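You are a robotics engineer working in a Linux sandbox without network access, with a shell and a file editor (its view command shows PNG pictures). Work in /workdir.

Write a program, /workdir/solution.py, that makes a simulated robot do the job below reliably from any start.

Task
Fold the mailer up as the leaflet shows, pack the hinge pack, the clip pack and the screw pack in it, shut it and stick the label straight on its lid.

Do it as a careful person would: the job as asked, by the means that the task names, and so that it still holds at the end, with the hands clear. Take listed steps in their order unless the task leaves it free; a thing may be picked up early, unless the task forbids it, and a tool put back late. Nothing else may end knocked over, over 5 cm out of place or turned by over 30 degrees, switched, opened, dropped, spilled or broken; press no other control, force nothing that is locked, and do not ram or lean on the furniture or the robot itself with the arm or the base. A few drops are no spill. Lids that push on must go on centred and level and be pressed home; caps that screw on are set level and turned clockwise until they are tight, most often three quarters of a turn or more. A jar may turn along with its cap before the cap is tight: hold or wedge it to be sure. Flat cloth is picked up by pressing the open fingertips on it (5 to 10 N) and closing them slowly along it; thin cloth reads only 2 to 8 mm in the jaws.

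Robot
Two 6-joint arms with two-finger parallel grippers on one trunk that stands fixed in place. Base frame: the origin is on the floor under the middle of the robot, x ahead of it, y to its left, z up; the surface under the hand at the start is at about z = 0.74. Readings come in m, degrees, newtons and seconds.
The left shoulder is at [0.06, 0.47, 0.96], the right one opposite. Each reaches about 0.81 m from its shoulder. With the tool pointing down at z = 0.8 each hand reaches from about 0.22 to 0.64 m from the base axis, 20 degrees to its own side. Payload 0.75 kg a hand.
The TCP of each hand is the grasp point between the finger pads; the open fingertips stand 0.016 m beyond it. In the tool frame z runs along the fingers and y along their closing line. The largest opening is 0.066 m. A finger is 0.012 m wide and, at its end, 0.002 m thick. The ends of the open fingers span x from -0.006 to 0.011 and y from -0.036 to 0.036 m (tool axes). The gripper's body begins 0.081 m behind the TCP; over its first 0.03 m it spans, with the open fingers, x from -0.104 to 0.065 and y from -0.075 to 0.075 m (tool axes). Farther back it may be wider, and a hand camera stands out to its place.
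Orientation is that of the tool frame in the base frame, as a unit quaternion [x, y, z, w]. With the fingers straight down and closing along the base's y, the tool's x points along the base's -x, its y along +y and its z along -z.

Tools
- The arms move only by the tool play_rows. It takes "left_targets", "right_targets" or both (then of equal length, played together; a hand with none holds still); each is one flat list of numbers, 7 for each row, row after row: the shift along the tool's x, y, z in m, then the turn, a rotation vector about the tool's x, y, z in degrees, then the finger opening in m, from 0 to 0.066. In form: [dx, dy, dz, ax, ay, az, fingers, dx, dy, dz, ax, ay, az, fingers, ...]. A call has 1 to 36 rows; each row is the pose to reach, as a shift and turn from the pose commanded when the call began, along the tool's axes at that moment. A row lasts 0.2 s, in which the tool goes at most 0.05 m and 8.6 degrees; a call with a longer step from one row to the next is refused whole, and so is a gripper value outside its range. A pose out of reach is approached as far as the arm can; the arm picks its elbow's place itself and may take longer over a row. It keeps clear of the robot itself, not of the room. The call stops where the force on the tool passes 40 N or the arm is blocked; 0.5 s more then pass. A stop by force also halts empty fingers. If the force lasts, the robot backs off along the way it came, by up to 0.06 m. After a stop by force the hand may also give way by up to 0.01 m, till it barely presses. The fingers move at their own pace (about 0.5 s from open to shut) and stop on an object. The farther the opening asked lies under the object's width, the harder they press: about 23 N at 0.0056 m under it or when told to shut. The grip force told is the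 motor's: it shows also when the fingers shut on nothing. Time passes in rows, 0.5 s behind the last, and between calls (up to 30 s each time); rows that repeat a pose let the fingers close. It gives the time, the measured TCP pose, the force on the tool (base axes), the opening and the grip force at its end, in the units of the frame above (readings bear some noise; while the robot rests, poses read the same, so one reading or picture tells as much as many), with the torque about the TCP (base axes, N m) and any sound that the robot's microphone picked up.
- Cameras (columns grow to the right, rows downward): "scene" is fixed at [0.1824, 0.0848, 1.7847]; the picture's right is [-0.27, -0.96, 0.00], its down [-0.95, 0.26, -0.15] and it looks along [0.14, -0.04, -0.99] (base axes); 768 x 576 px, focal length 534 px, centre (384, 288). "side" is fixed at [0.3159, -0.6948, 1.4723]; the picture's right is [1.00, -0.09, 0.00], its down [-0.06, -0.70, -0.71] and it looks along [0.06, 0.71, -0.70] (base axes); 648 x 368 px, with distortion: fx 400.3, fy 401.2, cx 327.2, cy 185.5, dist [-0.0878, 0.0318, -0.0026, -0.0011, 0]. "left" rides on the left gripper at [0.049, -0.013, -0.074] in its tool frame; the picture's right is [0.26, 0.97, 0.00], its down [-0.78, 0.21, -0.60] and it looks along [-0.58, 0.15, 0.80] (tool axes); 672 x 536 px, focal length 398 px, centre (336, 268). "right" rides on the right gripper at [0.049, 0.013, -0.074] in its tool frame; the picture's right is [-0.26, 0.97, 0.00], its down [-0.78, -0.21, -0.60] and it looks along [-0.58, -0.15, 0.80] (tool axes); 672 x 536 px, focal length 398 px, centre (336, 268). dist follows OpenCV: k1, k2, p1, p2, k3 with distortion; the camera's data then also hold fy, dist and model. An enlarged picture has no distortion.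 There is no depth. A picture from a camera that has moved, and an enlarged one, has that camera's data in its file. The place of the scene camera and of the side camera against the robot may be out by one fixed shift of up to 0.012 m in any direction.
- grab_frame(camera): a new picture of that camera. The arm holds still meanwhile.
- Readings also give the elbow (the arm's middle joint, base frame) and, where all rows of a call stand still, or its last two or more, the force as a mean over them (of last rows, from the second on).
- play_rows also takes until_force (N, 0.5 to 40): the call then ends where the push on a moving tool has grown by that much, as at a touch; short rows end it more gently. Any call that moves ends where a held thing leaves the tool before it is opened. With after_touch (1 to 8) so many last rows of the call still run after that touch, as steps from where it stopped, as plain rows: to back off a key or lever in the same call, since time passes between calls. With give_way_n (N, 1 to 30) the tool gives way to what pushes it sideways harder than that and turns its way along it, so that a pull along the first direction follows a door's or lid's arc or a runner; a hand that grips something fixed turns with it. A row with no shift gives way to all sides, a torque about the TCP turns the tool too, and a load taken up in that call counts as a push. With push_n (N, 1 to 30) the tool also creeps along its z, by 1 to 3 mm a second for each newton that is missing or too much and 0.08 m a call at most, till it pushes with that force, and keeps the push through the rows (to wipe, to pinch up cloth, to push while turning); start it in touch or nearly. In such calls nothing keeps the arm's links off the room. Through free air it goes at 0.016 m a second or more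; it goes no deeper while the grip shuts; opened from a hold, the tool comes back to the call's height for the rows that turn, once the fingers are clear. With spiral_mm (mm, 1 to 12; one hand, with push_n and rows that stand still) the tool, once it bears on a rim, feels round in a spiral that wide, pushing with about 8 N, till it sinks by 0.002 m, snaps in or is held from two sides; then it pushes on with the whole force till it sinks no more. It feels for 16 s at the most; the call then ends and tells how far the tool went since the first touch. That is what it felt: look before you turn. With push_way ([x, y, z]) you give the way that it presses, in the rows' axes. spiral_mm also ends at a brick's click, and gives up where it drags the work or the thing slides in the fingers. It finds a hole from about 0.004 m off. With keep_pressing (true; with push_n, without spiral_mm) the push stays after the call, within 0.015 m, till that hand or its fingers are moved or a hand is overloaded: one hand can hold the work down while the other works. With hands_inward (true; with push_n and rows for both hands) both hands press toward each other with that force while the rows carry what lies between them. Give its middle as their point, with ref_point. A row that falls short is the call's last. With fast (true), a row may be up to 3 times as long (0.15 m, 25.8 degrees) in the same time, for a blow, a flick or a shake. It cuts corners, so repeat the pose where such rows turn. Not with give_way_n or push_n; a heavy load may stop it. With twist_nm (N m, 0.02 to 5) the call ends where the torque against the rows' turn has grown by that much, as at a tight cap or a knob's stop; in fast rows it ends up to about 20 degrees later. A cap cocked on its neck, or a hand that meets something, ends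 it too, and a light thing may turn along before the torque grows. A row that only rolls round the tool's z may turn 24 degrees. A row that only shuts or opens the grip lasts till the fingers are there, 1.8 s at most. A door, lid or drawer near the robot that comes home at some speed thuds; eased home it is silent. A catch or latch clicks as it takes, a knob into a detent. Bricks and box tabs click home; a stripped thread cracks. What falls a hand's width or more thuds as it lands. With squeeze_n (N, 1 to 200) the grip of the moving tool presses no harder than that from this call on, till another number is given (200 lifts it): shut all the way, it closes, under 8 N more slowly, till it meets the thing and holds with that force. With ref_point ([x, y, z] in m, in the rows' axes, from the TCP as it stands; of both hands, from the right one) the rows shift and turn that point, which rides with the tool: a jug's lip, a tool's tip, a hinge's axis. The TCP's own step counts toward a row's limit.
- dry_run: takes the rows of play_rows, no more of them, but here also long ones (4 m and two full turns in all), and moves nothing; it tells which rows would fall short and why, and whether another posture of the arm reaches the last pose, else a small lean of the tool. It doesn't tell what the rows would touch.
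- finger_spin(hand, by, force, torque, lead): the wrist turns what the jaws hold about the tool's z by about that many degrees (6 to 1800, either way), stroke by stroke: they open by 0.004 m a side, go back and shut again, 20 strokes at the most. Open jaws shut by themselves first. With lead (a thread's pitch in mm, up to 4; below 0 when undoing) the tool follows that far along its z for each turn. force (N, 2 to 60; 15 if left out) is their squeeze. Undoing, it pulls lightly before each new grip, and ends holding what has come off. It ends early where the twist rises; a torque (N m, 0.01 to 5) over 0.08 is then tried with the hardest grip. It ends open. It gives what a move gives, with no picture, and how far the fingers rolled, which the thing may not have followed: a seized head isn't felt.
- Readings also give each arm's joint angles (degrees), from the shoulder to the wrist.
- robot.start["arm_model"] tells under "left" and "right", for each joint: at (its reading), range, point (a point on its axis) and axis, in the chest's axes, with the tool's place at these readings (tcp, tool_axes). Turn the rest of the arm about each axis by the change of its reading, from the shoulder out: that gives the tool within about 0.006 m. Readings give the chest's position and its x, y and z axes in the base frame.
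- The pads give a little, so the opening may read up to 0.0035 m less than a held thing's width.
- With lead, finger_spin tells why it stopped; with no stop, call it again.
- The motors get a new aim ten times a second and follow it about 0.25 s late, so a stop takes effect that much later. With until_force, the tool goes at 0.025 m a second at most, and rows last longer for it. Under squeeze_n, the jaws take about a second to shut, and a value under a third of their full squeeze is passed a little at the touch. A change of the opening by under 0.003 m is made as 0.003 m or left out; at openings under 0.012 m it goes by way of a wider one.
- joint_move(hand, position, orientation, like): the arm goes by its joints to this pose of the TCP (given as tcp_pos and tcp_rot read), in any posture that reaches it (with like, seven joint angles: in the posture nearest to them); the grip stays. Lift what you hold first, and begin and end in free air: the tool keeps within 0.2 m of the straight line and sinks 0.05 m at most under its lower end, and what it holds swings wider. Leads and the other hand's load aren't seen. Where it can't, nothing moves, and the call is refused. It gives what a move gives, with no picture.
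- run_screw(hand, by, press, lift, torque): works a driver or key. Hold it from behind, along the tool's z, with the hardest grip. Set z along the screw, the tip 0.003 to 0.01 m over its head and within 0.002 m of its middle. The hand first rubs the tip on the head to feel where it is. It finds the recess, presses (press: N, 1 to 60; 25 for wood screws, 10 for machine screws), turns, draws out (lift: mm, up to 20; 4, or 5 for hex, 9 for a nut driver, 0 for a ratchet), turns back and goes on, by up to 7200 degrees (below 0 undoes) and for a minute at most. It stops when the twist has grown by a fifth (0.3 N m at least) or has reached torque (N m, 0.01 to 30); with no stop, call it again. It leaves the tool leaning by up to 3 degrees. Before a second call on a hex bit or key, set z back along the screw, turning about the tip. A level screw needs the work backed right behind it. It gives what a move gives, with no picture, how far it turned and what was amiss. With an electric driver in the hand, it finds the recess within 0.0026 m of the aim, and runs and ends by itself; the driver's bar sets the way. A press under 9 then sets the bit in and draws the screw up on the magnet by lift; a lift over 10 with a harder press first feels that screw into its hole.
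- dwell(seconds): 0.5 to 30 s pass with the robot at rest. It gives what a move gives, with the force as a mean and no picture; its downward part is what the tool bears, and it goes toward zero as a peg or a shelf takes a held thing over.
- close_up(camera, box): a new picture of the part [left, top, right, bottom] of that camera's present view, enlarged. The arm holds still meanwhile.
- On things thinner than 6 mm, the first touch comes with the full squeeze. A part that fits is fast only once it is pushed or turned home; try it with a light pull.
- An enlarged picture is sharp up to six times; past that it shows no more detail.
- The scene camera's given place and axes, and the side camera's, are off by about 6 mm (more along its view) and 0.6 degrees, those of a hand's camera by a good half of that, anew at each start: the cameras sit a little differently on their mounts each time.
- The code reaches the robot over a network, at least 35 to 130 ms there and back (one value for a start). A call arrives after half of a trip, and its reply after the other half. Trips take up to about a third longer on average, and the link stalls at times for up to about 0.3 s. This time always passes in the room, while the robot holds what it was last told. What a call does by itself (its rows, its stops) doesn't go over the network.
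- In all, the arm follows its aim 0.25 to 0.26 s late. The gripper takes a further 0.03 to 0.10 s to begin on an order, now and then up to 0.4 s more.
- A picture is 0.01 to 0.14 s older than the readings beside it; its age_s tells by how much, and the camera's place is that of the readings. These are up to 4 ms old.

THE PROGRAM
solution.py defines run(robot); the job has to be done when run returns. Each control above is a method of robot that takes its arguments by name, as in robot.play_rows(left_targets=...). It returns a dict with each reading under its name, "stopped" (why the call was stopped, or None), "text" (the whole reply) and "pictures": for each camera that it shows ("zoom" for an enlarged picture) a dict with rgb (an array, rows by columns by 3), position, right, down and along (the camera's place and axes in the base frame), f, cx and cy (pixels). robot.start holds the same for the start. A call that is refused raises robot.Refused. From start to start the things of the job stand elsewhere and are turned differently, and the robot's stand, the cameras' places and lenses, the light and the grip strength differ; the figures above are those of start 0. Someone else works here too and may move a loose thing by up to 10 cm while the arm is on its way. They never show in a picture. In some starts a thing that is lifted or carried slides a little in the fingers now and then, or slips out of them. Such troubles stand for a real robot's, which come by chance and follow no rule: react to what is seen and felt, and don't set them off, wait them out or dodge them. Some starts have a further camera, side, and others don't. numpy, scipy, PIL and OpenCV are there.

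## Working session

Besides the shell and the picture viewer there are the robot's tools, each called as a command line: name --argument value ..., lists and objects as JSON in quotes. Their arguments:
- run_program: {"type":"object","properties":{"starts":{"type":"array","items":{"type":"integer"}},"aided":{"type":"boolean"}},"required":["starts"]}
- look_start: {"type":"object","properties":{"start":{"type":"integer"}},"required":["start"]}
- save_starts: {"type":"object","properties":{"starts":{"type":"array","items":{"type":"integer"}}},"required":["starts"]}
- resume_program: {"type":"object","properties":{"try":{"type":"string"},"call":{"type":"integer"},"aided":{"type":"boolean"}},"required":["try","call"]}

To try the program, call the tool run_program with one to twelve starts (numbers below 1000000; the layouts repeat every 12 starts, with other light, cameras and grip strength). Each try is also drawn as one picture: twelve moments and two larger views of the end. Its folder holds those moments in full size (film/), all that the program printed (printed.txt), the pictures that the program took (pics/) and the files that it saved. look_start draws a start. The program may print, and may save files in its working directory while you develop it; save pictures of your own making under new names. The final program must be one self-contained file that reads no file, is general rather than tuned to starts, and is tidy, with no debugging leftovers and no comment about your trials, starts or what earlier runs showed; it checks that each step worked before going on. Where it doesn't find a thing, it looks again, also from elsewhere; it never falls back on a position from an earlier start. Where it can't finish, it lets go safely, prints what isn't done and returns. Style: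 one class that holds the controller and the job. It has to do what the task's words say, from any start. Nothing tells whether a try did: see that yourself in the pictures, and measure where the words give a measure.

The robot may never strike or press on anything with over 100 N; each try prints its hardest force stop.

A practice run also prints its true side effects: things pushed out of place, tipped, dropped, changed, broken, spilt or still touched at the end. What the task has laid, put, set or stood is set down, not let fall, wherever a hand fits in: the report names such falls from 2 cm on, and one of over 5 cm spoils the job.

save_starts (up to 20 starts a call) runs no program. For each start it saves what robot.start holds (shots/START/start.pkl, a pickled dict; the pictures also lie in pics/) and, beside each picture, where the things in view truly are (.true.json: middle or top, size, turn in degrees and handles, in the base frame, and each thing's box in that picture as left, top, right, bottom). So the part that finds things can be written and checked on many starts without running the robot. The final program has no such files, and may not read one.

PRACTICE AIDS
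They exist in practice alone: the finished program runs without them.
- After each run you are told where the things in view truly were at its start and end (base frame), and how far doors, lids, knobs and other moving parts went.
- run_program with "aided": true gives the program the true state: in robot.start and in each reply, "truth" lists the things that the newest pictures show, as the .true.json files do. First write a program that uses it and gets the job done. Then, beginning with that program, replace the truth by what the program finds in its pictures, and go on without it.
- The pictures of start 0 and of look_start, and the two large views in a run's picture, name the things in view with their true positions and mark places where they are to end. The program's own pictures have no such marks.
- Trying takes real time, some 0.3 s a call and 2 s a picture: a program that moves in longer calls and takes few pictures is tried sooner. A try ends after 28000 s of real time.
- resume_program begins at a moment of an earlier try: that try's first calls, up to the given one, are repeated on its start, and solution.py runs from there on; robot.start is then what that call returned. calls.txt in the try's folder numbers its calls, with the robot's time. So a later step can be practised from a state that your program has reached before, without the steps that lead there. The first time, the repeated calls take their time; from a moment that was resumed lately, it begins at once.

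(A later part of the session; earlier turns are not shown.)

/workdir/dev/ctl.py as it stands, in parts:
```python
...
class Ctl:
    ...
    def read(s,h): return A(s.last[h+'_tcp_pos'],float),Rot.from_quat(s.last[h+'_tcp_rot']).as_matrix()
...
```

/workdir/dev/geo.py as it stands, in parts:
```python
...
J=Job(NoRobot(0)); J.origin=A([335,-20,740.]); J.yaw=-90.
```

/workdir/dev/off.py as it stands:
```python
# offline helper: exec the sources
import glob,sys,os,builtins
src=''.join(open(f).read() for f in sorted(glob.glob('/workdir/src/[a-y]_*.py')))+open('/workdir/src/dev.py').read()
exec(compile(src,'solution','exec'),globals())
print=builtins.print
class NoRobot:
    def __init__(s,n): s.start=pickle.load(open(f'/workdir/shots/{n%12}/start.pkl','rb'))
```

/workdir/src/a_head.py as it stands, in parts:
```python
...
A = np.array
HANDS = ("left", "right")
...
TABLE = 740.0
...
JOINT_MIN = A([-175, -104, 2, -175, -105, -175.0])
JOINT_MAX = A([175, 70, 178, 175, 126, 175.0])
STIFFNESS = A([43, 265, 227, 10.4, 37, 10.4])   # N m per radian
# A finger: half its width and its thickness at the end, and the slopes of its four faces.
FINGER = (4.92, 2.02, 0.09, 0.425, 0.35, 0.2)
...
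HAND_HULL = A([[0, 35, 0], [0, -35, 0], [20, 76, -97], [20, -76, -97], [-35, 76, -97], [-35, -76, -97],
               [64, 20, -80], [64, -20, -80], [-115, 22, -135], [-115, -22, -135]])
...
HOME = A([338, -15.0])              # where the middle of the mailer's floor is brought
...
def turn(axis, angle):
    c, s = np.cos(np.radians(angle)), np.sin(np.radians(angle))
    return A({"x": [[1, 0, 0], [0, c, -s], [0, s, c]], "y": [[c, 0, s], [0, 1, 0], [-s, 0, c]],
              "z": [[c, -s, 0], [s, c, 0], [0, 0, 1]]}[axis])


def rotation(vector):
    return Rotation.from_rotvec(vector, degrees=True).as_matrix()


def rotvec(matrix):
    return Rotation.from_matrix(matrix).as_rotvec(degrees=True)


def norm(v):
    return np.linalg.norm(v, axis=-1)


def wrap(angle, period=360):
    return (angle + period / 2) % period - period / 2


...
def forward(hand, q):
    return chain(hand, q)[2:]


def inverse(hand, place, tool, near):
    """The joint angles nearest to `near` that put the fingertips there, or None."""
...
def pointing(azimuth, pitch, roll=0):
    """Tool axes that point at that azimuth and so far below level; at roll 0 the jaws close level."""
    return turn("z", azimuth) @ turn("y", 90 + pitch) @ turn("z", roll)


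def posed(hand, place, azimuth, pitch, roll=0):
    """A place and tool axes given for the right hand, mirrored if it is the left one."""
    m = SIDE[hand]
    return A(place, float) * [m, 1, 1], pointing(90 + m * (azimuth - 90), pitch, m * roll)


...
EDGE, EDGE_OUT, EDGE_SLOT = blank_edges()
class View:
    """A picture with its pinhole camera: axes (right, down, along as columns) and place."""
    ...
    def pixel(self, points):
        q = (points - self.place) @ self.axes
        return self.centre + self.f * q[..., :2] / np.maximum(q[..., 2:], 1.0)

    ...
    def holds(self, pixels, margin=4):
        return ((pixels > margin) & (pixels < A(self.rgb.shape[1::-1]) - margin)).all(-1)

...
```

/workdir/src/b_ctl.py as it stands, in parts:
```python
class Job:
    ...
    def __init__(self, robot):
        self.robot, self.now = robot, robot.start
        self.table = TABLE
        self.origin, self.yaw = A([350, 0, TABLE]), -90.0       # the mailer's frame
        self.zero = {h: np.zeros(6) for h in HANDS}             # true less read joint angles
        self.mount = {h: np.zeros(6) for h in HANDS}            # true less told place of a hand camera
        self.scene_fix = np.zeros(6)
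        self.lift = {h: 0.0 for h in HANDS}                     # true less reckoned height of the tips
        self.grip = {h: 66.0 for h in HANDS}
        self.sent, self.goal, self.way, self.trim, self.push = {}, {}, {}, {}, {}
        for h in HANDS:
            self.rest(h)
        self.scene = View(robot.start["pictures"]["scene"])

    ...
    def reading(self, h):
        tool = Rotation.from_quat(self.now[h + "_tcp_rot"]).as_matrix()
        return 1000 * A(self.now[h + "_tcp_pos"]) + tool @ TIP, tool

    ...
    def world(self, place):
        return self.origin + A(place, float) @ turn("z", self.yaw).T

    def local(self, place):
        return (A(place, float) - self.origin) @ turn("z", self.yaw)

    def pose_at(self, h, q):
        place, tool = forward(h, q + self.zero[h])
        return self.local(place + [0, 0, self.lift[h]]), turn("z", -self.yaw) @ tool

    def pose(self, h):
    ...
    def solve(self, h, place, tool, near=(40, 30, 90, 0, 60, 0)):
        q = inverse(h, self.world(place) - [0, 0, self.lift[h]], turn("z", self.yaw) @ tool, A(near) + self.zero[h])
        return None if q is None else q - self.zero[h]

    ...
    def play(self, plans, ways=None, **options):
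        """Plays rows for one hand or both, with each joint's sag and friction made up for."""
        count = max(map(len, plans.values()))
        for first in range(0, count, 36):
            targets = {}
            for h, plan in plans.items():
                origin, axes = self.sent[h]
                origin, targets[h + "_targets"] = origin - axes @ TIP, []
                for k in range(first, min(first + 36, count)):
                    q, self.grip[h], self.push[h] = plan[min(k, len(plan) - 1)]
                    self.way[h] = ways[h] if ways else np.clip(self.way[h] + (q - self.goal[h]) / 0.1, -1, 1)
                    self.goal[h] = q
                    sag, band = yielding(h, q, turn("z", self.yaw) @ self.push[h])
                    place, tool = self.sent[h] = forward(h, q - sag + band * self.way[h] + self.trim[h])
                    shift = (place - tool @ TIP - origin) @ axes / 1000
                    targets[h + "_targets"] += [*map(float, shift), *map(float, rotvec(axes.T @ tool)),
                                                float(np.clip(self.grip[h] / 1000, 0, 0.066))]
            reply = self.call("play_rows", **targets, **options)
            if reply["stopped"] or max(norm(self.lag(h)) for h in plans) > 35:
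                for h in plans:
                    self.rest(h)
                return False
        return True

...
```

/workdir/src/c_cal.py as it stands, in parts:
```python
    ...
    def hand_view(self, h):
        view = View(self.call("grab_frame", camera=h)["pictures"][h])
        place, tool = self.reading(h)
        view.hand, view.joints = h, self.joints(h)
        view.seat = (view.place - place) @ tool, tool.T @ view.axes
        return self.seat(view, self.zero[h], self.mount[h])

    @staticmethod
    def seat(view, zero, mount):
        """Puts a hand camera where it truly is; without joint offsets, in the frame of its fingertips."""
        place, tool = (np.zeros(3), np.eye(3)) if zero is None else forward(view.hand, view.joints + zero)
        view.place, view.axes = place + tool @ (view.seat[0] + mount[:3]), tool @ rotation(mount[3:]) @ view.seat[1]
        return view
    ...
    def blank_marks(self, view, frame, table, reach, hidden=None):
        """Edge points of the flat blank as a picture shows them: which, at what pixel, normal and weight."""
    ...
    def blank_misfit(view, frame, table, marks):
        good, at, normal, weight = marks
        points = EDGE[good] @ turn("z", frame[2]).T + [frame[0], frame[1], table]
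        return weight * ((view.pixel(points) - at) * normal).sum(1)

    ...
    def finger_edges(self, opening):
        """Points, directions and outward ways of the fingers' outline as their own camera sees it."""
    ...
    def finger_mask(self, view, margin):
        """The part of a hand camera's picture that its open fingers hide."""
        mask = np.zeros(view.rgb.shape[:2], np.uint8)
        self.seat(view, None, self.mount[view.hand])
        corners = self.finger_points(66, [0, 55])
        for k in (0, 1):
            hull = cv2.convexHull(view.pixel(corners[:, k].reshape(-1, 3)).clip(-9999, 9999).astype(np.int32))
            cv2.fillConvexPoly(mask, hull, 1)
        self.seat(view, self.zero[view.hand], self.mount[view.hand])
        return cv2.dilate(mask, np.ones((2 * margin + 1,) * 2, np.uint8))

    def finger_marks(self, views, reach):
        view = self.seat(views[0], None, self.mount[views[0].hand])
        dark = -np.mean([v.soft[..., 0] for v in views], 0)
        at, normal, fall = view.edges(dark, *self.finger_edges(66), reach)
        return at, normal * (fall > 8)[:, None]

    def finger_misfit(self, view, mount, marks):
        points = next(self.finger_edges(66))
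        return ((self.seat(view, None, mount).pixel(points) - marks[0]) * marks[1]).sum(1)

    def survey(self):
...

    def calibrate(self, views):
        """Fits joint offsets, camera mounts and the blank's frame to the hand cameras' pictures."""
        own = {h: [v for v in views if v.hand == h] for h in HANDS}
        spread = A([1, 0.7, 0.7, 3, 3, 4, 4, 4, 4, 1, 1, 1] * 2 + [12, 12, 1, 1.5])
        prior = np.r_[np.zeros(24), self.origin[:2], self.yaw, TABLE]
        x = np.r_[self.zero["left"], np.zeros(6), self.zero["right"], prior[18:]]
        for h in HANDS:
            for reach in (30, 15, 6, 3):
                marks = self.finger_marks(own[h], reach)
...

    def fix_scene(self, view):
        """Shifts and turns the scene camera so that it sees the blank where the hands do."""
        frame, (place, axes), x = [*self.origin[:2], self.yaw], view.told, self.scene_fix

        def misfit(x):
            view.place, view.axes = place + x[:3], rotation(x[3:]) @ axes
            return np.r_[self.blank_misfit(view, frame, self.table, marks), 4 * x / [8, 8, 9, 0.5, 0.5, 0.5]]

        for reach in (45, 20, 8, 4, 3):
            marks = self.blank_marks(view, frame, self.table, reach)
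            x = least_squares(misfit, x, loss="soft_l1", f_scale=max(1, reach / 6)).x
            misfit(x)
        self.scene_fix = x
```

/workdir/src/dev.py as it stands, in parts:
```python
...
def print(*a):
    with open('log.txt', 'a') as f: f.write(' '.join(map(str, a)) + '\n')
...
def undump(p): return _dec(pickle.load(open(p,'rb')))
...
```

View /workdir/start0/pics/000_scene.png

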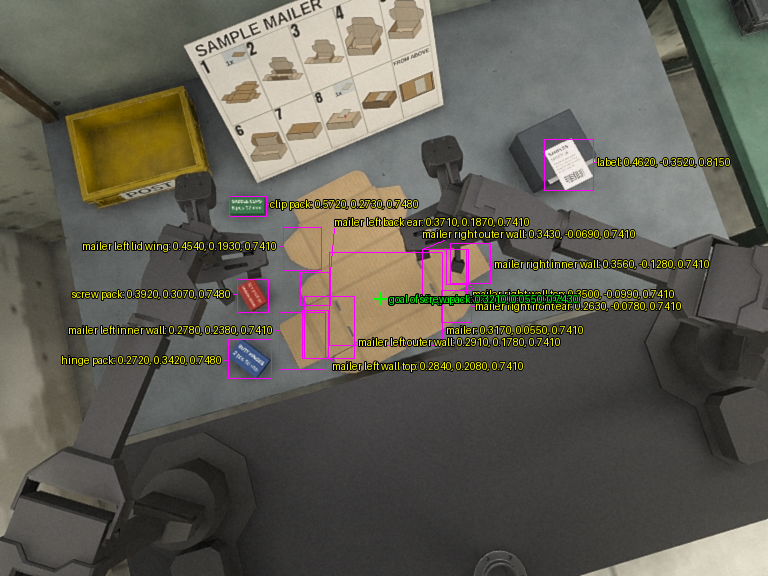

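```bash
cd /workdir && for s in 0 4 5; do echo == $s; cat runs/017_start$s/log.txt | cut -c1-220 | head -50; done; cat dev/e4.py dev/e5.py; sed -n 1,200p dev/ctl.py | head -120
```

```text
== 0
blank [311.4   45.73 740.  ] -77.7
  ## scene box [-8.  7.  1.] 0 tilt 0  
blank [311.42  45.73 740.  ] -77.7
  ## scene box [-8.  7.  1.] 0 tilt 0  
  ## cal box [  0. -10.   2.] 0 tilt 0  
True {'left': array([ 0.77,  0.25,  0.06, -3.7 , -2.02, -4.22]), 'right': array([ 0.12,  0.27, -0.1 ,  0.67, -2.88,  1.16])} 738.9946169209355
[(141, 0.18), (160, 0.23), (112, 1.07), (200, 0.39), (97, 1.59), (245, 0.9), (169, 0.35), (213, 0.43), (257, 0.45), (47, 0.28), (276, 0.47), (188, 0.33), (227, 0.65), (163, 0.15)]
blank [326.48  58.28 738.99] -77.8
  ## scene box [  1. -10.   3.] 0 tilt 0  
blank [326.49  58.54 738.99] -77.9
  ## scene box [  0. -10.   3.] 0 tilt 0  
blank [327.21  60.8  738.99] -78.5
  ## scene box [  1. -10.   3.] 0 tilt 0  
blank [327.14  60.56 738.99] -78.5
  ## scene box [ 1. -9.  3.] -1 tilt 0  
blank [327.15  60.55 738.99] -78.5
  ## scene box [ 1. -9.  3.] -1 tilt 0  
blank [327.4   61.54 738.99] -78.7
  ## scene box [  1. -10.   3.] 0 tilt 0  
blank [327.2   60.34 738.99] -78.4
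  ## scene box [  1. -10.   3.] -1 tilt 0  
blank [327.2   60.34 738.99] -78.4
  ## scene box [  1. -10.   3.] -1 tilt 0  
blank [327.19  60.32 738.99] -78.4
  ## scene box [  1. -10.   2.] -1 tilt 0  
blank [327.25  60.47 738.99] -78.4
  ## scene box [  1. -10.   3.] -1 tilt 0  
blank [327.24  60.48 738.99] -78.4
  ## scene box [  1. -10.   3.] -1 tilt 0  
  ## cal box [  0. -10.   3.] -1 tilt 0  
True {'left': array([ 0.73,  0.33, -0.02, -3.73, -2.  , -4.41]), 'right': array([ 0.1 ,  0.27, -0.12,  0.65, -2.89,  1.11])} 738.7234311773592
[(142, 0.29), (158, 0.22), (122, 1.23), (207, 0.38), (99, 0.94), (224, 0.89), (201, 0.26), (202, 0.38), (256, 0.58), (72, 0.31), (277, 0.43), (185, 0.41), (227, 0.64), (175, 0.28)]
blank [327.73  54.82 738.72] -77.0
  ## scene box [  1. -10.   3.] 0 tilt 0  
blank [314.19  41.01 738.72] -68.7
  ## scene box [ -1. -11.   3.] 0 tilt 0  
Traceback (most recent call last):
  File "solution.py", line 746, in run
    try: main(robot)
         ~~~~^^^^^^^
  File "solution.py", line 756, in main
    j.get_ready(); del j.find_blank,j.calibrate; j.check('cal')
    ~~~~~~~~~~~^^
  File "solution.py", line 678, in get_ready
    self.swivel()
    ~~~~~~~~~~~^^
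  File "solution.py", line 654, in swivel
    self.go(pusher, *[(self.aim(pusher)[0] + place - track[0],) for place in (*track[1:], track[-3])], step=12)
    ~~~~~~~^^^^^^^^^^^^^^^^^^^^^^^^^^^^^^^^^^^^^^^^^^^^^^^^^^^^^^^^^^^^^^^^^^^^^^^^^^^^^^^^^^^^^^^^^^^^^^^^^^^^
  File "solution.py", line 368, in go
== 4
blank [456.83  59.67 740.  ] 132.1
  ## scene box [ 2. 14.  1.] 0 tilt 0  
blank [456.84  59.66 740.  ] 132.1
  ## scene box [ 2. 14.  1.] 0 tilt 0  
  ## cal box [ 2. -6.  0.] 1 tilt 0  
True {'left': array([-0.22, -0.16, -0.14,  2.39, -0.32, -2.08]), 'right': array([ 0.2 ,  0.1 , -0.12, -2.16,  1.73,  2.86])} 740.9356140760481
[(167, 0.24), (200, 0.29), (120, 0.41), (266, 0.55), (146, 0.68), (247, 0.7), (205, 0.63), (191, 0.39), (230, 0.44), (148, 0.18), (264, 0.42), (178, 0.43), (194, 0.4), (209, 0.38)]
blank [442.14  46.81 740.94] 131.4
  ## scene box [ 2. -6.  1.] 1 tilt 0  
blank [442.16  46.77 740.94] 131.4
  ## scene box [ 2. -6.  1.] 1 tilt 0  
blank [442.13  46.8  740.94] 131.4
  ## scene box [ 2. -6.  1.] 1 tilt 0  
blank [442.23  47.06 740.94] 131.3
  ## scene box [ 2. -5.  1.] 1 tilt 0  
blank [442.25  47.26 740.94] 131.3
  ## scene box [ 2. -6.  1.] 1 tilt 0  
blank [442.15  47.6  740.94] 131.2
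  ## scene box [ 2. -6.  1.] 1 tilt 0  
blank [442.26  47.94 740.94] 131.2
  ## scene box [ 2. -5.  1.] 1 tilt 0  
blank [442.13  48.35 740.94] 131.1
  ## scene box [ 2. -6.  1.] 1 tilt 0  
blank [442.15  48.32 740.94] 131.1
  ## scene box [ 2. -6.  1.] 1 tilt 0  
blank [442.13  48.61 740.94] 131.0
  ## scene box [ 2. -6.  1.] 0 tilt 0  
blank [442.13  48.62 740.94] 131.0
  ## scene box [ 2. -6.  1.] 0 tilt 0  
  ## cal box [ 3. -6.  1.] 0 tilt 0  
True {'left': array([-0.22, -0.09, -0.22,  2.4 , -0.33, -2.15]), 'right': array([ 0.16,  0.21, -0.22, -2.16,  1.75,  2.9 ])} 740.7985003872543
[(187, 0.23), (200, 0.3), (121, 0.46), (267, 0.49), (155, 0.56), (235, 0.66), (207, 0.48), (186, 0.41), (221, 0.52), (140, 0.17), (291, 0.32), (168, 0.47), (212, 0.28), (216, 0.31)]
blank [442.52  48.8  740.8 ] 130.9
  ## scene box [ 2. -5.  1.] 0 tilt 0  
blank [442.52  49.   740.8 ] 130.8
  ## scene box [ 3. -6.  1.] 0 tilt 0  
blank [442.51  49.16 740.8 ] 130.8
  ## scene box [ 3. -6.  1.] 0 tilt 0  
TEXT 187 287.3 left hand out of reach, approached as far as the arm can: row 11 (row 11: the arm would meet the other arm; short by 0.016 m and 0.0 degrees)
PLAY FAILED 187 ['left', 'right']
Traceback (most recent call last):
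  File "solution.py", line 746, in run
    try: main(robot)
         ~~~~^^^^^^^
  File "solution.py", line 756, in main
    j.get_ready(); del j.find_blank,j.calibrate; j.check('cal')
    ~~~~~~~~~~~^^
  File "solution.py", line 678, in get_ready
    self.swivel()
    ~~~~~~~~~~~^^
== 5
blank [432.2  -37.83 740.  ] 75.3
  ## scene box [-6.  6.  1.] 0 tilt 0  
TEXT 10 10.4 left hand out of reach, approached as far as the arm can: row 5 (row 5: the arm can't take that pose from this posture; short by 0.003 m and 3.0 degrees)
PLAY FAILED 10 ['left']
Traceback (most recent call last):
  File "solution.py", line 746, in run
    try: main(robot)
         ~~~~^^^^^^^
  File "solution.py", line 756, in main
    j.get_ready(); del j.find_blank,j.calibrate; j.check('cal')
    ~~~~~~~~~~~^^
  File "solution.py", line 667, in get_ready
    views = self.survey()
  File "solution.py", line 531, in survey
    self.fly(**{h: (self.local([*HOME, TABLE] + turn("z", -90) @ place), turn("z", -90 - self.yaw) @ tool, 66)})
    ~~~~~~~~^^^^^^^^^^^^^^^^^^^^^^^^^^^^^^^^^^^^^^^^^^^^^^^^^^^^^^^^^^^^^^^^^^^^^^^^^^^^^^^^^^^^^^^^^^^^^^^^^^^^
  File "solution.py", line 375, in fly
    raise Trouble("a hand met something on its way")
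<run_path>.Trouble: a hand met something on its way

def run(robot):
    c=Ctl(robot,OFF,SHIFT); c.setbox([.342,.010],-81)
    R=tool(180,70,90); g=24; c.jm('right',low((170,76,50),R,g),R); c.go('right',(None,None,g))
    c.jm('left',(-60,40,60),tool(20,55,0)); c.go('left',(None,None,0),((-60,70,15),)); c.settle('left')
    c.go('left',((-60,70,4),),(None,None,None,(0,0,-14)),step=4); c.show('press','left')
    pt=lambda a,r:low((95.5+r*np.cos(np.radians(a)),76,1.+r*np.sin(np.radians(a))),R,g)
    sn=lambda n:c.snap(n,('scene',),at=(110,76,20),size=.2)
    def sh(t):
        p,Q=c.pose('right'); p=p-(low((0,0,0),Q,g)); print(t,np.round(p,1),'r',round(np.hypot(p[0]-95.5,p[2]-1.5),1),np.round(A(c.last['right_wrist_force'])@c.B))
    c.go('right',(low((155,76,10),R,g),)); c.settle('right')
    for x,z in ((153,3),(153,1),(150,.5),(146,.5),(142,.5),(138,.5)):
        c.go('right',(low((x,76,z),R,g),),step=4); sh('push')
    for a in (3,6,10,15,20,30,40,50): c.go('right',(pt(a,41),),step=3); sh(a)
    sn('crank')
    c.go('right',(pt(50,70),)); sn('rel'); robot.dwell(seconds=5); c.upd(robot.dwell(seconds=1)); sn('rel5')
    R=tool(180,35,90)
    c.go('right',(low((165,76,10),R,g),R,0)); g=0
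    def face(a,r=36):
        a=np.radians(a); return A([95.5+r*np.cos(a)+3.5*np.sin(a),76,1.5+r*np.sin(a)-3.5*np.cos(a)])
    a0=10
    if c.T['mailer right back ear']['now']<8: return
    for top in (60,90,110,130):
        c.go('right',*[(face(a),) for a in range(a0,top+1,10)]); c.show('face','right'); sn(f'f{top}')
        c.go('right',*[(face(a),) for a in range(top,a0-1,-10)]); sn(f'r{top}')
def run(robot):
    import os
    print(os.getcwd(),os.path.exists('/workdir/runs'),os.listdir('.'))
    c=Ctl(robot,OFF,SHIFT); c.setbox([.342,.010],-81)
    c.cams=pickle.load(open('/workdir/shots/11/start.pkl','rb'))['pictures'] if os.path.exists('/workdir/shots') else None
    sn=lambda n:(c.upd(robot.close_up(camera='scene',box=[380,220,540,340])),c.state(n))
    R=tool(180,35,90)
    def face(a,r=36):
        a=np.radians(a); return A([98+r*np.cos(a)+3.5*np.sin(a),79,1.5+r*np.sin(a)-3.5*np.cos(a)])
    def cyc(top,hold,a0=40):
        c.go('right',*[(face(a),tool(180,np.interp(a,[100,170],[35,75]),90)) for a in range(a0,top+1,10)])
        if hold: c.upd(robot.dwell(seconds=hold))
        sn(f'f{top} hold {hold}')
        c.go('right',*[(face(a),tool(180,np.interp(a,[100,170],[35,75]),90)) for a in range(top,a0-1,-10)]); sn(f'r{top}')
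    cyc(130,0); cyc(130,0); cyc(130,10); cyc(130,30); c.upd(robot.dwell(seconds=30)); sn('wait'); cyc(100,0); cyc(150,0); cyc(170,0); cyc(180,0);  cyc(180,20); c.upd(robot.dwell(seconds=30)); sn('wait')
TIP=A([.001,0,.016])
KJ=A([43,265,227,10.4,37,10.4])
def lagmodel(h,q):
    g=gravity(h,q)
    return A([0,.42+.133*g[1],.15*g[2]-.1,g[3],.5*g[4],0]),A([.33,.08+.098*g[1],.1+.15*g[2],.25,.2,.5])
class Ctl:
    """works in the box frame B,b (mm); poses are those of the finger tips"""
    def __init__(s,robot,off,shift):
        s.r=robot; s.last=robot.start; s.T={}; s.upd(s.last); s.off=off; s.shift=shift; s.cams=dict(robot.start['pictures'])
        s.cmd={h:s.read(h) for h in H}; s.grip={h:float(np.clip(s.last[h+'_opening'],0,.066))*1000 for h in H}
        s.dir={h:np.zeros(6) for h in H}; s.trim={h:np.zeros(6) for h in H}; s.F={h:np.zeros(3) for h in H}
        s.B=np.eye(3); s.b=np.zeros(3); s.qd={h:s.q(h) for h in H}; s.k=0
    def upd(s,r):
        if 'left_tcp_pos' in r: s.last=r
        for t in r.get('truth') or []: s.T[t['name']]=dict(t,t=r.get('t',s.last['t']))
        return r
    def read(s,h): return A(s.last[h+'_tcp_pos'],float),Rot.from_quat(s.last[h+'_tcp_rot']).as_matrix()
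    def q(s,h):
        q=q6(s.last[h+'_joint angles']); c=ik(h,*s.read(h))
        if c:
            c=min(c,key=lambda x:abs(x-q).sum())
            if abs(c-q).max()<1: return c
        return q
    def setbox(s,c,yaw): s.B=rz(yaw); s.b=A([c[0],c[1],.74])
    def W(s,p): return s.b+s.B@A(p,float)/1000
    def toB(s,P): return (A(P)-s.b)@s.B*1000
    def poseq(s,h,q):
        t,R,_,_=fk(h,q+s.off[h]); return s.toB(t+R@TIP+s.shift[h]),s.B.T@R
    def pose(s,h): return s.poseq(h,s.q(h))
    def aim(s,h): return s.poseq(h,s.qd[h])
    def solve(s,h,p,R,near):
        R=s.B@R; c=ik(h,s.W(p)-R@TIP-s.shift[h],R)
        if not c: raise ValueError(f'no reach {h} {np.round(p)} z={np.round((s.B.T@R)[:,2],2)}')
        return min(c,key=lambda x:abs(x-near).sum())-s.off[h]
    def qcmd(s,h,q,d,F):
        sag,fr=lagmodel(h,q); ax,pt,t,R=chain(h,q); tau=A([ax[j]@np.cross(t+R@TIP-pt[j],s.B@F) for j in range(6)])
        return q-sag+fr*d+s.trim[h]+np.degrees(tau/KJ)
    def jm(s,h,p,R,near=(40,30,90,0,60,0)):
        q=s.solve(h,p,R,A(near)); d=np.sign(q-s.q(h)); s.trim[h][:]=0; s.F[h]=np.zeros(3); qc=s.qcmd(h,q,d,s.F[h]); t,Rc,_,_=fk(h,qc)
        r=s.upd(s.r.joint_move(hand=h,position=t.tolist(),orientation=Rot.from_matrix(Rc).as_quat().tolist(),like=q7(qc)))
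        s.cmd[h]=(t,Rc); s.qd[h]=q; s.dir[h]=d; return r
    def path(s,h,way,step=25,turn=6):
        p0,R0=s.aim(h); g0=s.grip[h]; F0=s.F[h]; out=[]
        for w in way:
            w=list(w)+[None]*4
            p1=p0 if w[0] is None else A(w[0],float); R1=R0 if w[1] is None else w[1]; g1=g0 if w[2] is None else w[2]; F1=F0 if w[3] is None else A(w[3],float)
            rv=Rot.from_matrix(R0.T@R1).as_rotvec()
            n=max(1,int(np.ceil(np.linalg.norm(p1-p0)/step-1e-3)),int(np.ceil(np.degrees(np.linalg.norm(rv))/turn-1e-3)),int(np.ceil(np.linalg.norm(F1-F0)/2)))
            for i in range(1,n+1): out.append((p0+(p1-p0)*i/n,R0@Rot.from_rotvec(rv*i/n).as_matrix(),g1,F0+(F1-F0)*i/n))
            p0,R0,g0,F0=p1,R1,g1,F1
        return out
    def play(s,paths,**k):
        n=max(map(len,paths.values())); rows={}
        for h,P in paths.items():
            q=s.qd[h]; d=s.dir[h]; rows[h]=[]
            for p,R,g,F in P+[P[-1]]*(n-len(P)):
                q1=s.solve(h,p,R,q+s.off[h]); d=np.clip(d+(q1-q)/.1,-1,1); q=q1
                rows[h].append((q,d,g,F))
        return s.send(rows,**k)
    def send(s,rows,**k):
        n=max(map(len,rows.values()))
        for i in range(0,n,36):
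            a={}; end={}
            for h,P in rows.items():
                c,C=s.cmd[h]; out=[]
                for q,d,g,F in P[i:i+36]:
                    t,R,_,_=fk(h,s.qcmd(h,q,d,F)); out+=[*(C.T@(t-c)),*Rot.from_matrix(C.T@R).as_rotvec(degrees=True),np.clip(g/1000,0,.066)]
                a[h+'_targets']=[float(x) for x in out]; end[h]=(t,R,q,d,g,F)
            r=s.upd(s.r.play_rows(**a,**k))
            for h,(t,R,q,d,g,F) in end.items(): s.cmd[h]=(t,R); s.qd[h]=q; s.dir[h]=d; s.grip[h]=g; s.F[h]=F
            if r['stopped']:
                print('STOP',r['stopped'])
                for h in rows: s.cmd[h]=s.read(h); s.qd[h]=s.q(h); s.F[h]=np.zeros(3)
                break
        return r
    def settle(s,*hs,tol=.8,n=4):
        for i in range(n):
            rows={}
            for h in hs:
                if np.linalg.norm(s.pose(h)[0]-s.aim(h)[0])<tol: continue
                e=s.qd[h]-s.q(h); d=s.dir[h].copy(); big=abs(e)>A([.04,.04,.05,.1,.1,.3])
                same=big&(e*d>0); s.trim[h]+=np.where(same,e,0); flip=big&~same; s.trim[h]+=np.where(flip,e*.5,0); d[flip]=np.sign(e[flip])
                rows[h]=[(s.qd[h],d,s.grip[h],s.F[h])]
            if not rows: break
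            s.send(rows)
    def go(s,h,*way,step=25,turn=6,**k): return s.play({h:s.path(h,way,step,turn)},**k)
    def show(s,tag,*hs):
        for h in hs:
            p,R=s.pose(h); a,Ra=s.aim(h)
            print(f"{tag} t={s.last['t']} {h[0]} p={np.round(p,1)} err={np.round(p-a,1)} rot={np.round(Rot.from_matrix(R@Ra.T).as_rotvec(degrees=True),1)} F={np.round(A(s.last[h+'_wrist_force'])@s.B)} op={s.last[h+'_opening']*1000:.1f}",s.last.get('sound') or '')
    def snap(s,name,cams=('scene','side'),at=(0,30,30),size=.42):
        s.k+=1
        for c in cams:
            if c in H: p=s.upd(s.r.grab_frame(camera=c))['pictures'][c]
            else:
                C=s.cams[c]; P=s.W(at); u,v=proj(C,P); d=(P-C['position'])@C['along']; hh,ww=C['rgb'].shape[:2]
                w=min(size*C['f']/d/2,ww/2,hh/2*4/3); h=w*.75; u=np.clip(u,w,ww-w); v=np.clip(v,h,hh-h)
                p=s.upd(s.r.close_up(camera=c,box=[int(u-w),int(v-h),int(u+w),int(v+h)]))['pictures']['zoom']
            cv2.imwrite(f's{s.k:02d}_{name}_{c}.png',p['rgb'][:,:,::-1])
        s.state(name)
    def state(s,tag=''):
        ab={'left':'L','right':'R','front':'f','back':'b','outer':'o','inner':'i','wall':'w','top':'t','ear':'e','lid':'lid','wing':'wing'}
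        o=[]
        for n,t in sorted(s.T.items()):
            if 'now' in t and t['t']>=s.last['t']-.6 and abs(t['now'])>.5: o.append(''.join(ab.get(w,w) for w in n.split()[1:])+f"={t['now']:.0f}")
        m=s.T.get('mailer'); print('  ##',tag,'box',np.round(s.toB(m['centre'])),round(m['yaw']-np.degrees(np.arctan2(s.B[1,0],s.B[0,0]))),'tilt',m['tilt'],'' if m['t']>=s.last['t']-.6 else '(old)',' '.join(o))
def tool(az,pitch,roll=0):
    """points toward azimuth az (box frame), pitch below level; roll 0: fingers close sideways, hand camera below"""
    return rz(az)@ry(90+pitch)@rz(roll)
def low(p,R,g=66):
    """tips' middle when the lower finger's inner corner is at p"""
    y=R[:,1]*np.sign(R[2,1]); return A(p,float)+y*g/2
```

View /workdir/runs/017_start0/film.png

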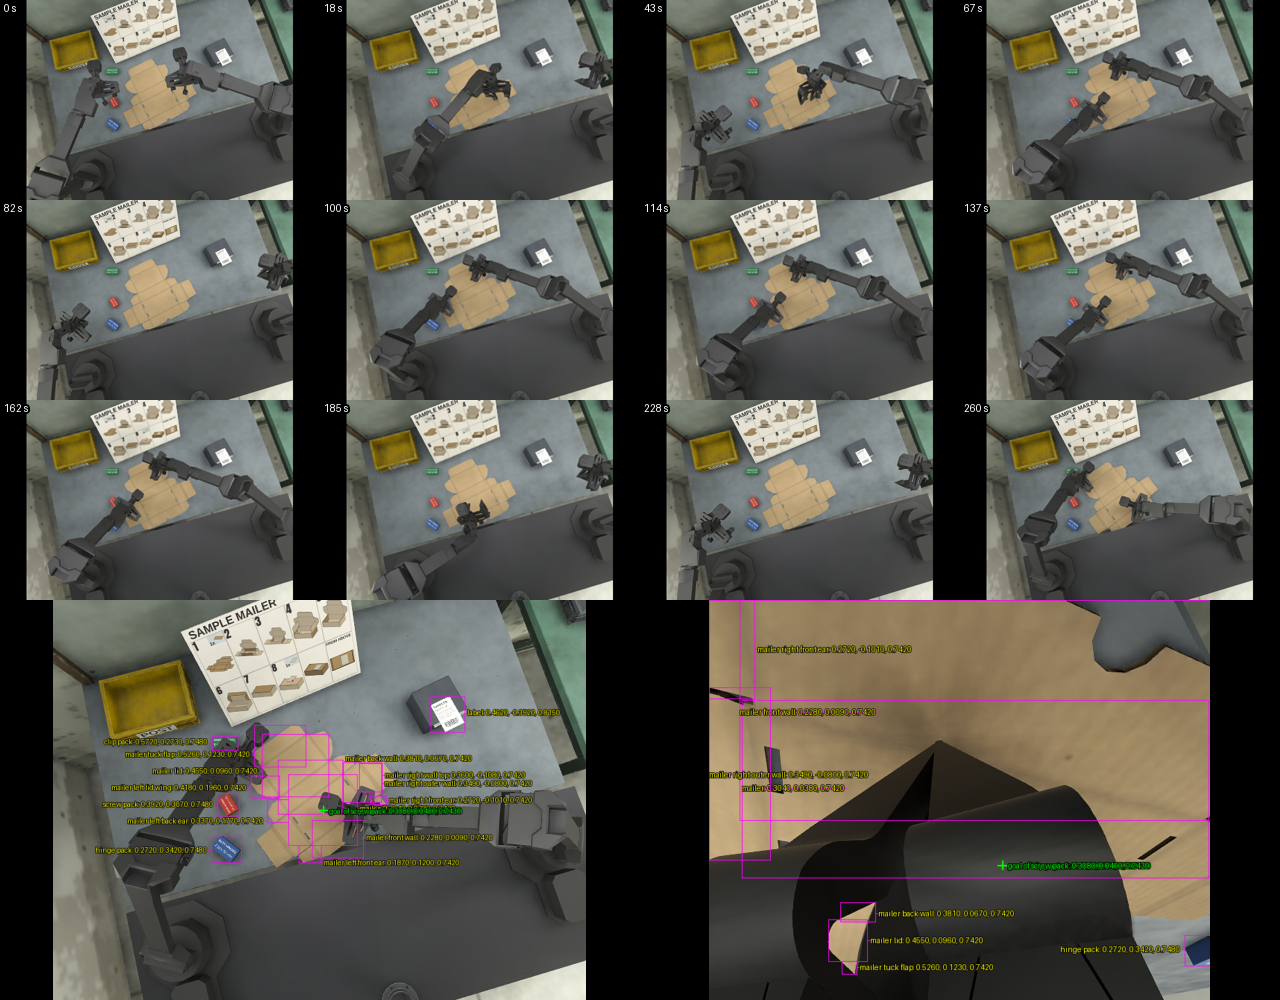

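```bash
cd /workdir && python3 - <<'E'
import re
s=open('src/b_ctl.py').read()
s=s.replace('''        self.lift = {h: 0.0 for h in HANDS}                     # true less reckoned height of the tips
''','''        self.shift = {h: np.zeros(3) for h in HANDS}            # true less told place of a shoulder
        self.wrist = {h: np.zeros(6) for h in HANDS}            # true less told seat of the fingers
''')
s=s.replace('''        place, tool = forward(h, q + self.zero[h])
        return self.local(place + [0, 0, self.lift[h]]), turn("z", -self.yaw) @ tool
''','''        place, tool = self.true_pose(h, q)
        return self.local(place), turn("z", -self.yaw) @ tool
''')
s=s.replace('''    def pose_at(self, h, q):
''','''    def true_pose(self, h, q):
        place, tool = forward(h, q + self.zero[h])
        return place + self.shift[h] + tool @ self.wrist[h][:3], tool @ rotation(self.wrist[h][3:])

    def pose_at(self, h, q):
''')
s=s.replace('''        q = inverse(h, self.world(place) - [0, 0, self.lift[h]], turn("z", self.yaw) @ tool, A(near) + self.zero[h])
''','''        tool = turn("z", self.yaw) @ tool @ rotation(-self.wrist[h][3:])
        q = inverse(h, self.world(place) - self.shift[h] - tool @ self.wrist[h][:3], tool, A(near) + self.zero[h])
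''')
s=s.replace('''            if reply["stopped"] or max(''','''            if reply["stopped"] or "out of reach" in reply["text"] or max(''')
open('src/b_ctl.py','w').write(s)
s=open('src/c_cal.py').read()
s=s.replace('''        return self.seat(view, self.zero[h], self.mount[h])

    @staticmethod
    def seat(view, zero, mount):
        """Puts a hand camera where it truly is; without joint offsets, in the frame of its fingertips."""
        place, tool = (np.zeros(3), np.eye(3)) if zero is None else forward(view.hand, view.joints + zero)
''','''        return self.seat(view)

    def seat(self, view, own=False):
        """Puts a hand camera where it truly is, in the base frame or in that of its own fingertips."""
        place, tool = (np.zeros(3), np.eye(3)) if own else self.true_pose(view.hand, view.joints)
        mount = self.mount[view.hand]
''')
s=s.replace('''        self.seat(view, None, self.mount[view.hand])
''','''        self.seat(view, own=True)
''').replace('''        self.seat(view, self.zero[view.hand], self.mount[view.hand])
''','''        self.seat(view)
''').replace('''self.seat(views[0], None, self.mount[views[0].hand])''','''self.seat(views[0], own=True)''')
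s=s.replace('''    def finger_misfit(self, view, mount, marks):
        points = next(self.finger_edges(66))
        return ((self.seat(view, None, mount).pixel(points) - marks[0]) * marks[1]).sum(1)
''','''    def finger_misfit(self, view, marks):
        points = next(self.finger_edges(66))
        return ((self.seat(view, own=True).pixel(points) - marks[0]) * marks[1]).sum(1)
''')
a=s.index('    def calibrate('); b=s.index('    def fix_scene')
s=s[:a]+'''    def fit_mount(self, views):
        """Fits a hand camera's place to the outline of its fingers; gives their edge marks."""
        h = views[0].hand

        def misfit(mount):
            self.mount[h] = mount
            return np.r_[self.finger_misfit(views[0], marks), mount / ARM_SPREAD[15:]]

        for reach in (30, 15, 6, 3):
            marks = self.finger_marks(views, reach)
            self.mount[h] = least_squares(misfit, self.mount[h], loss="cauchy", f_scale=max(1, reach / 6)).x
        return self.finger_marks(views, 3)

    def calibrate(self, views):
        """Fits the errors of the arms, the camera mounts and the blank's frame to the hand cameras' pictures."""
        own = {h: [v for v in views if v.hand == h] for h in HANDS}
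        fingers = {h: self.fit_mount(own[h]) for h in HANDS}
        hidden = {h: self.finger_mask(own[h][0], 7) for h in HANDS}
        spread = np.r_[12, 12, 1, 1.5, ARM_SPREAD, ARM_SPREAD]
        prior = np.r_[self.origin[:2], self.yaw, TABLE, np.zeros(42)]
        x = np.concatenate([prior[:4]] + [part[h] for h in HANDS for part in (self.zero, self.shift, self.wrist, self.mount)])

        def adopt(x):
            for h, errors in zip(HANDS, x[4:].reshape(2, -1)):
                self.zero[h], self.shift[h], self.wrist[h], self.mount[h] = np.split(errors, [6, 9, 15])

        def misfits(x):
            adopt(x)
            return ([3 * self.finger_misfit(own[h][0], fingers[h]) for h in HANDS]
                    + [self.blank_misfit(self.seat(v), x[:3], x[3], m) for v, m in zip(views, marks)])

        for reach in (60, 40, 24, 14, 8, 5, 4):
            adopt(x)
            marks = [self.blank_marks(self.seat(v), x[:3], x[3], reach, hidden[v.hand]) for v in views]
            scale, leeway = max(reach / 5, 1), spread * (1 if reach < 20 else np.r_[[1] * 4, [*[1] * 6, *[0.2] * 9, *[1] * 6] * 2])
            for _ in range(4):
                error = np.concatenate(misfits(x))
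                slope = A([(np.concatenate(misfits(x + 0.01 * e)) - error) / 0.01 for e in np.eye(len(x))]).T
                weight = 1 / (1 + (error / scale) ** 2) / (4 * scale) ** 2
                x = x - np.linalg.solve(slope.T * weight @ slope + np.diag(leeway ** -2.0),
                                        slope.T @ (weight * error) + (x - prior) / leeway ** 2)
        self.fit_error = [abs(e) for e in misfits(x)[2:]]
        self.table, self.origin, self.yaw = x[3], x[[0, 1, 3]], wrap(x[2])
        return all(sum((e < 2).sum() for e, v in zip(self.fit_error, views) if v.hand == h) > 400 for h in HANDS)

'''+s[b:]
open('src/c_cal.py','w').write(s)
s=open('src/a_head.py').read()
s=s.replace('''# A finger: half''','''# How far out an arm may be: its joint zeros, its shoulder, the seat of its fingers and its camera's mount.
ARM_SPREAD = A([1, 0.7, 0.7, 3, 3, 4, 6, 6, 4, 1.5, 1.5, 1.5, 0.7, 0.7, 0.1, 4, 4, 4, 1, 1, 1])
# A finger: half''')
open('src/a_head.py','w').write(s)
E
cat > dev/calx.py <<'E'
exec(open('/workdir/dev/geo.py').read())
import time
WP=[((135,175,0),180,70,90),((70,120,40),205,40,0),((40,0,10),190,65,0),((-40,-50,0),90,75,90),((215,60,0),180,70,90),((95,60,50),180,85,90),((0,60,180),180,60,0),((0,60,55),180,75,0)]
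def run1(f,n):
    views,o,y,T=undump(f); j=Job(NoRobot(n)); j.origin,j.yaw=o,y; t=time.time(); ok=j.calibrate(views)
    m=T['mailer']; print(f,ok,'%.1fs'%(time.time()-t),'true in frame',j.local(A(m['centre'])*1000),wrap(m['yaw']-j.yaw),[round(float(np.median(e)),2) for e in j.fit_error])
    for h in HANDS: print('   ',j.zero[h],j.shift[h],j.wrist[h],j.mount[h])
    j.m=m; return j
for d,n in (('017_start0',0),('017_start4',4)):
    a,b=[run1(f'runs/{d}/views{k}.pkl',n) for k in (1,2)]
    for h in HANDS:
        E=[]
        for p in WP:
            q=J.solve(h,*posed(h,*p))
            if q is None: continue
            g=lambda j:(j.true_pose(h,q)[0]-j.origin)@turn('z',j.yaw)@turn('z',j.m['yaw']).T+A(j.m['centre'])*1000
            E.append(g(a)-g(b))
        print(h,A(E).mean(0),A(E).std(0))
E
python3 dev/calx.py
```

```text
runs/017_start0/views1.pkl True 3.4s true in frame [-0.5  -7.49  1.28] -0.339781265892384 [0.22, 0.26, 0.19, 0.22, 0.24, 0.53, 0.3, 0.21, 0.32, 0.21, 0.2, 0.29, 0.28, 0.28]
    [ 0.76  0.22  0.03 -3.66 -2.02 -4.29] [-2.21 -0.38  1.36] [ 0.9   1.13  2.15  0.08 -0.21  0.  ] [-2.41  1.26  2.52 -0.02 -0.18  0.37]
    [ 0.2   0.22 -0.13  0.69 -2.84  0.96] [-1.05 -2.22  0.62] [ 1.73 -2.49 -0.03  0.29 -0.2   0.  ] [-3.62  6.64  0.73 -0.19  0.09 -0.11]
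runs/017_start0/views2.pkl True 3.1s true in frame [ 0.66 -9.36  2.3 ] -0.6359196360821215 [0.31, 0.2, 0.24, 0.21, 0.28, 0.48, 0.27, 0.21, 0.33, 0.26, 0.21, 0.28, 0.24, 0.26]
    [ 0.74  0.25 -0.   -3.7  -2.02 -4.42] [-0.94  0.92  1.45] [ 0.4   1.17  2.35 -0.03 -0.19  0.  ] [-2.19  0.95  2.1   0.05 -0.16  0.21]
    [ 0.25  0.19 -0.1   0.67 -2.85  1.02] [ 0.99 -0.93  0.68] [ 1.85 -2.44 -0.22  0.31 -0.22  0.  ] [-3.71  6.53  1.11 -0.22  0.1  -0.15]
left [-0.02  0.58 -0.93] [0.62 0.51 0.12]
right [ 0.75  0.37 -1.37] [0.41 0.34 0.07]
runs/017_start4/views1.pkl True 3.0s true in frame [ 2.04 -2.53  0.9 ] 0.6694010068837883 [0.27, 0.43, 0.24, 0.28, 0.79, 0.45, 0.23, 0.24, 0.34, 0.16, 0.3, 0.24, 0.32, 0.35]
    [-0.4   0.08 -0.24  2.36 -0.36 -2.24] [0.4  0.68 1.09] [ 1.32  0.17  1.35 -0.08 -0.27  0.  ] [ 3.93 -2.55 -6.55 -0.01  0.11  0.03]
    [ 0.23 -0.07  0.01 -2.16  1.72  2.96] [ 2.69  2.04 -1.8 ] [-0.3   1.23  0.4  -0.09 -0.14  0.  ] [ 1.48 -2.97 -0.39  0.27  0.11  0.25]
runs/017_start4/views2.pkl True 3.1s true in frame [ 3.2  -5.4   1.92] 0.19731608789464872 [0.29, 0.4, 0.34, 0.28, 0.6, 0.45, 0.21, 0.22, 0.28, 0.18, 0.26, 0.25, 0.3, 0.29]
    [-0.22  0.16 -0.32  2.38 -0.38 -2.22] [ 0.   -0.4   1.26] [ 1.02  0.11  1.43 -0.13 -0.25  0.  ] [ 4.13 -2.44 -6.72  0.03  0.09  0.02]
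    [ 0.07 -0.01 -0.06 -2.16  1.74  2.99] [-0.22  0.54 -1.83] [ 0.17  1.35  0.62 -0.08 -0.23  0.  ] [ 0.84 -3.16 -1.    0.28  0.2   0.2 ]
left [ 0.18 -0.63 -0.79] [1.09 0.82 0.1 ]
right [ 1.65 -0.81 -0.44] [1.01 0.77 0.12]
```

```bash
cd /workdir && sed -i 's/6, 6, 4, 1.5, 1.5, 1.5, 0.7, 0.7, 0.1/5, 5, 3, 2.5, 2.5, 2.5, 0.4, 0.4, 0.1/' src/a_head.py && cat > dev/design_survey.py <<'E'
exec(open('/workdir/dev/geo.py').read())
rng=np.random.default_rng(0)
h='right'; m=1
st=J.robot.start; seat=View(st['pictures'][h]); place,tool=J.reading(h); off=(seat.place-place)@tool; sax=tool.T@seat.axes
J.origin=A([*HOME,740.]); N0=25
def tp(q,x):
    p,R=forward(h,q+x[:6]); return p+x[6:9]+R@x[9:12],R@rotation(x[12:15])
def camjac(q):
    def cam(x):
        p,R=tp(q,x); c=p+R@(off+x[15:18]); a=R@rotation(x[18:21])@sax
        F=turn('z',-(J.yaw+x[23])); return F@(c-J.origin-x[[21,22,24]]),F@a
    c0,a0=cam(np.zeros(N0)); return c0,a0,A([np.r_[(lambda c,a:(c-c0,rotvec(a@a0.T)))(*cam(e*.01))]/.01 for e in np.eye(N0)]).T
def tipjac(q):
    def tip(x): return turn('z',-(J.yaw+x[23]))@(tp(q,x)[0]-J.origin-x[[21,22,24]])
    return A([(tip(e*.01)-tip(e*0))/.01 for e in np.eye(N0)]).T
C=[]
for k in range(9000):
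    az,pi,ro=rng.choice(range(110,231,10)),rng.choice(range(40,91,10)),rng.choice(range(-150,151,30))
    pl=A([rng.choice(range(-80,221,20)),rng.choice(range(-80,161,20)),rng.choice([60,90,120,150])],float); R=pointing(az,pi,ro); q=J.solve(h,pl,R)
    if q is None or q[2]<38 or q[4]<30 or (np.minimum(q-JOINT_MIN,JOINT_MAX-q)<18).any() or abs(q[3])>95: continue
    H=J.world(pl+HAND_HULL@R.T)
    if H[:,0].max()>575 or H[:,2].min()<795 or H[2:,2].min()<865 or H[:,0].min()<150 or H[:2,1].min()<-240: continue
    c,a,Jc=camjac(q); seat.place,seat.axes=c,a; at=seat.pixel(EDGE)
    ok=seat.holds(at,50)&((at[:,1]<170)|(abs(at[:,0]-330)<110))&((EDGE-c)@a[:,2]>30)&~EDGE_SLOT
    if ok.sum()<120: continue
    t=seat.pixel(EDGE+np.cross([0,0,1],EDGE_OUT))-at; n=np.c_[t[:,1],-t[:,0]]/norm(t)[:,None]; G=[]
    for e in np.eye(6)*.01:
        seat.place,seat.axes=c+e[:3],rotation(e[3:])@a; G.append(((seat.pixel(EDGE)-at)*n).sum(1)[ok]/.01)
    G=A(G).T; cov=np.linalg.inv(G.T@G/3**2+1e-6*np.eye(6))+np.diag([.4]*3+[.1]*3)**2
    C.append(((az,pi,ro,*pl),q,Jc.T@np.linalg.inv(cov)@Jc,ok.sum()))
print(len(C))
W=[]
for pl,az,pi,ro in [((135,175,0),180,70,90),((70,120,40),205,40,0),((40,0,10),190,65,0),((-40,-50,0),90,75,90),((215,60,0),180,70,90),((95,60,50),180,85,90),((85,20,3),150,48,0),((0,60,180),180,60,0),((0,60,55),180,75,0),((95,20,30),135,85,90)]:
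    for r in (ro,-ro):
        q=J.solve(h,A(pl,float),pointing(az,pi,r))
        if q is not None and abs(q[5])<150: W.append(tipjac(q))
W=np.vstack(W)
I0=np.diag(np.r_[ARM_SPREAD[:15],.6,.6,.6,.3,.3,.3,12,12,1,1.5]**-2.)
cost=lambda I:np.sqrt(np.trace(W@np.linalg.inv(I)@W.T)/len(W)*3)
for N in (7,9,12):
    S=[]
    for it in range(3*N):
        if len(S)==N: S.pop(0)
        I=I0+sum(C[i][2] for i in S); S.append(min(range(len(C)),key=lambda i:cost(I+C[i][2])))
    I=I0+sum(C[i][2] for i in S); print(N,cost(I))
    if N==9:
        for i in sorted(S,key=lambda i:C[i][1][5]): print([int(v) for v in C[i][0]],C[i][1].round(),C[i][3])
E
python3 dev/design_survey.py; cat dev/chk1.py
```

```text
268
7 1.394196669616785
9 1.3455955130720407
[220, 60, 0, 200, 80, 90] [  22.   32.   91.   30.   70. -122.] 131
[230, 80, 0, 160, 140, 60] [  31.   43.   71.   10.   69. -113.] 122
[170, 80, -30, 140, 140, 60] [ 34.  39.  80.   9.  55. -80.] 124
[110, 60, -120, 180, -20, 150] [ 57.  -2. 130. -35.  32. -56.] 145
[230, 40, 150, 160, -40, 150] [ 27.  23. 104.  46.  81.  18.] 126
[160, 40, 150, 220, -20, 150] [ 21.  -5. 147.  90.  35.  23.] 128
[160, 40, 150, 220, -20, 150] [ 21.  -5. 147.  90.  35.  23.] 128
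[110, 90, 30, -80, -80, 150] [70. 51. 38. -0. 91. 80.] 127
[110, 50, 0, 40, 20, 120] [ 65.  23. 106. -55.  34.  88.] 144
12 1.3006133168385519
exec(open('/workdir/dev/geo.py').read())
J.origin=A([338,-15,740.])
for h in HANDS:
    pk=(J.local([300,-400*SIDE[h],970]),pointing(55*SIDE[h]+90,75)); J.goal[h]=J.solve(h,*pk)
    for p in [posed(h,p[3:],*p[:3]) for p in SURVEY]+[pk]:
        rows=J.sweep(h,*p); H=A([(lambda a,R:a+HAND_HULL@R.T)(*forward(h,r[0])) for r in rows]); J.goal[h]=rows[-1][0]
        print(h,len(rows),J.goal[h].round(),'minz',H[:,:,2].min().round(),'maxx',H[:,:,0].max().round(),'stand',np.hypot((H[...,0]-180).clip(0),(H[...,2]-833).clip(0)).min().round())
```

```bash
cd /workdir && sed -i 's/ok.sum()<120/ok.sum()<75/; s/range(9000)/range(16000)/; s/rng.choice(\[60,90,120,150\])/rng.choice([60,80,110,150])/; s/for N in (7,9,12)/for N in (7,9)/' dev/design_survey.py && python3 dev/design_survey.py
```

```text
2448
7 1.3641813603330721
9 1.321434565598937
[230, 80, 0, 160, 140, 60] [  31.   43.   71.   10.   69. -113.] 122
[230, 80, 0, 160, 140, 60] [  31.   43.   71.   10.   69. -113.] 122
[200, 50, 0, -40, 100, 110] [ 41.  52.  54.  42.  65. -85.] 95
[110, 60, -120, 180, -20, 150] [ 57.  -2. 130. -35.  32. -56.] 145
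[160, 80, 30, 160, -60, 60] [ 52.  14. 124.   6.  33.   7.] 145
[160, 40, 150, 220, -20, 150] [ 21.  -5. 147.  90.  35.  23.] 128
[220, 40, 150, 140, 20, 150] [25. 29. 95. 49. 79. 25.] 107
[110, 50, 0, 40, 20, 110] [ 65.  24. 107. -57.  33.  91.] 138
[140, 50, 120, -80, 160, 110] [ 51.  50.  59.  -1.  32. 121.] 100
```

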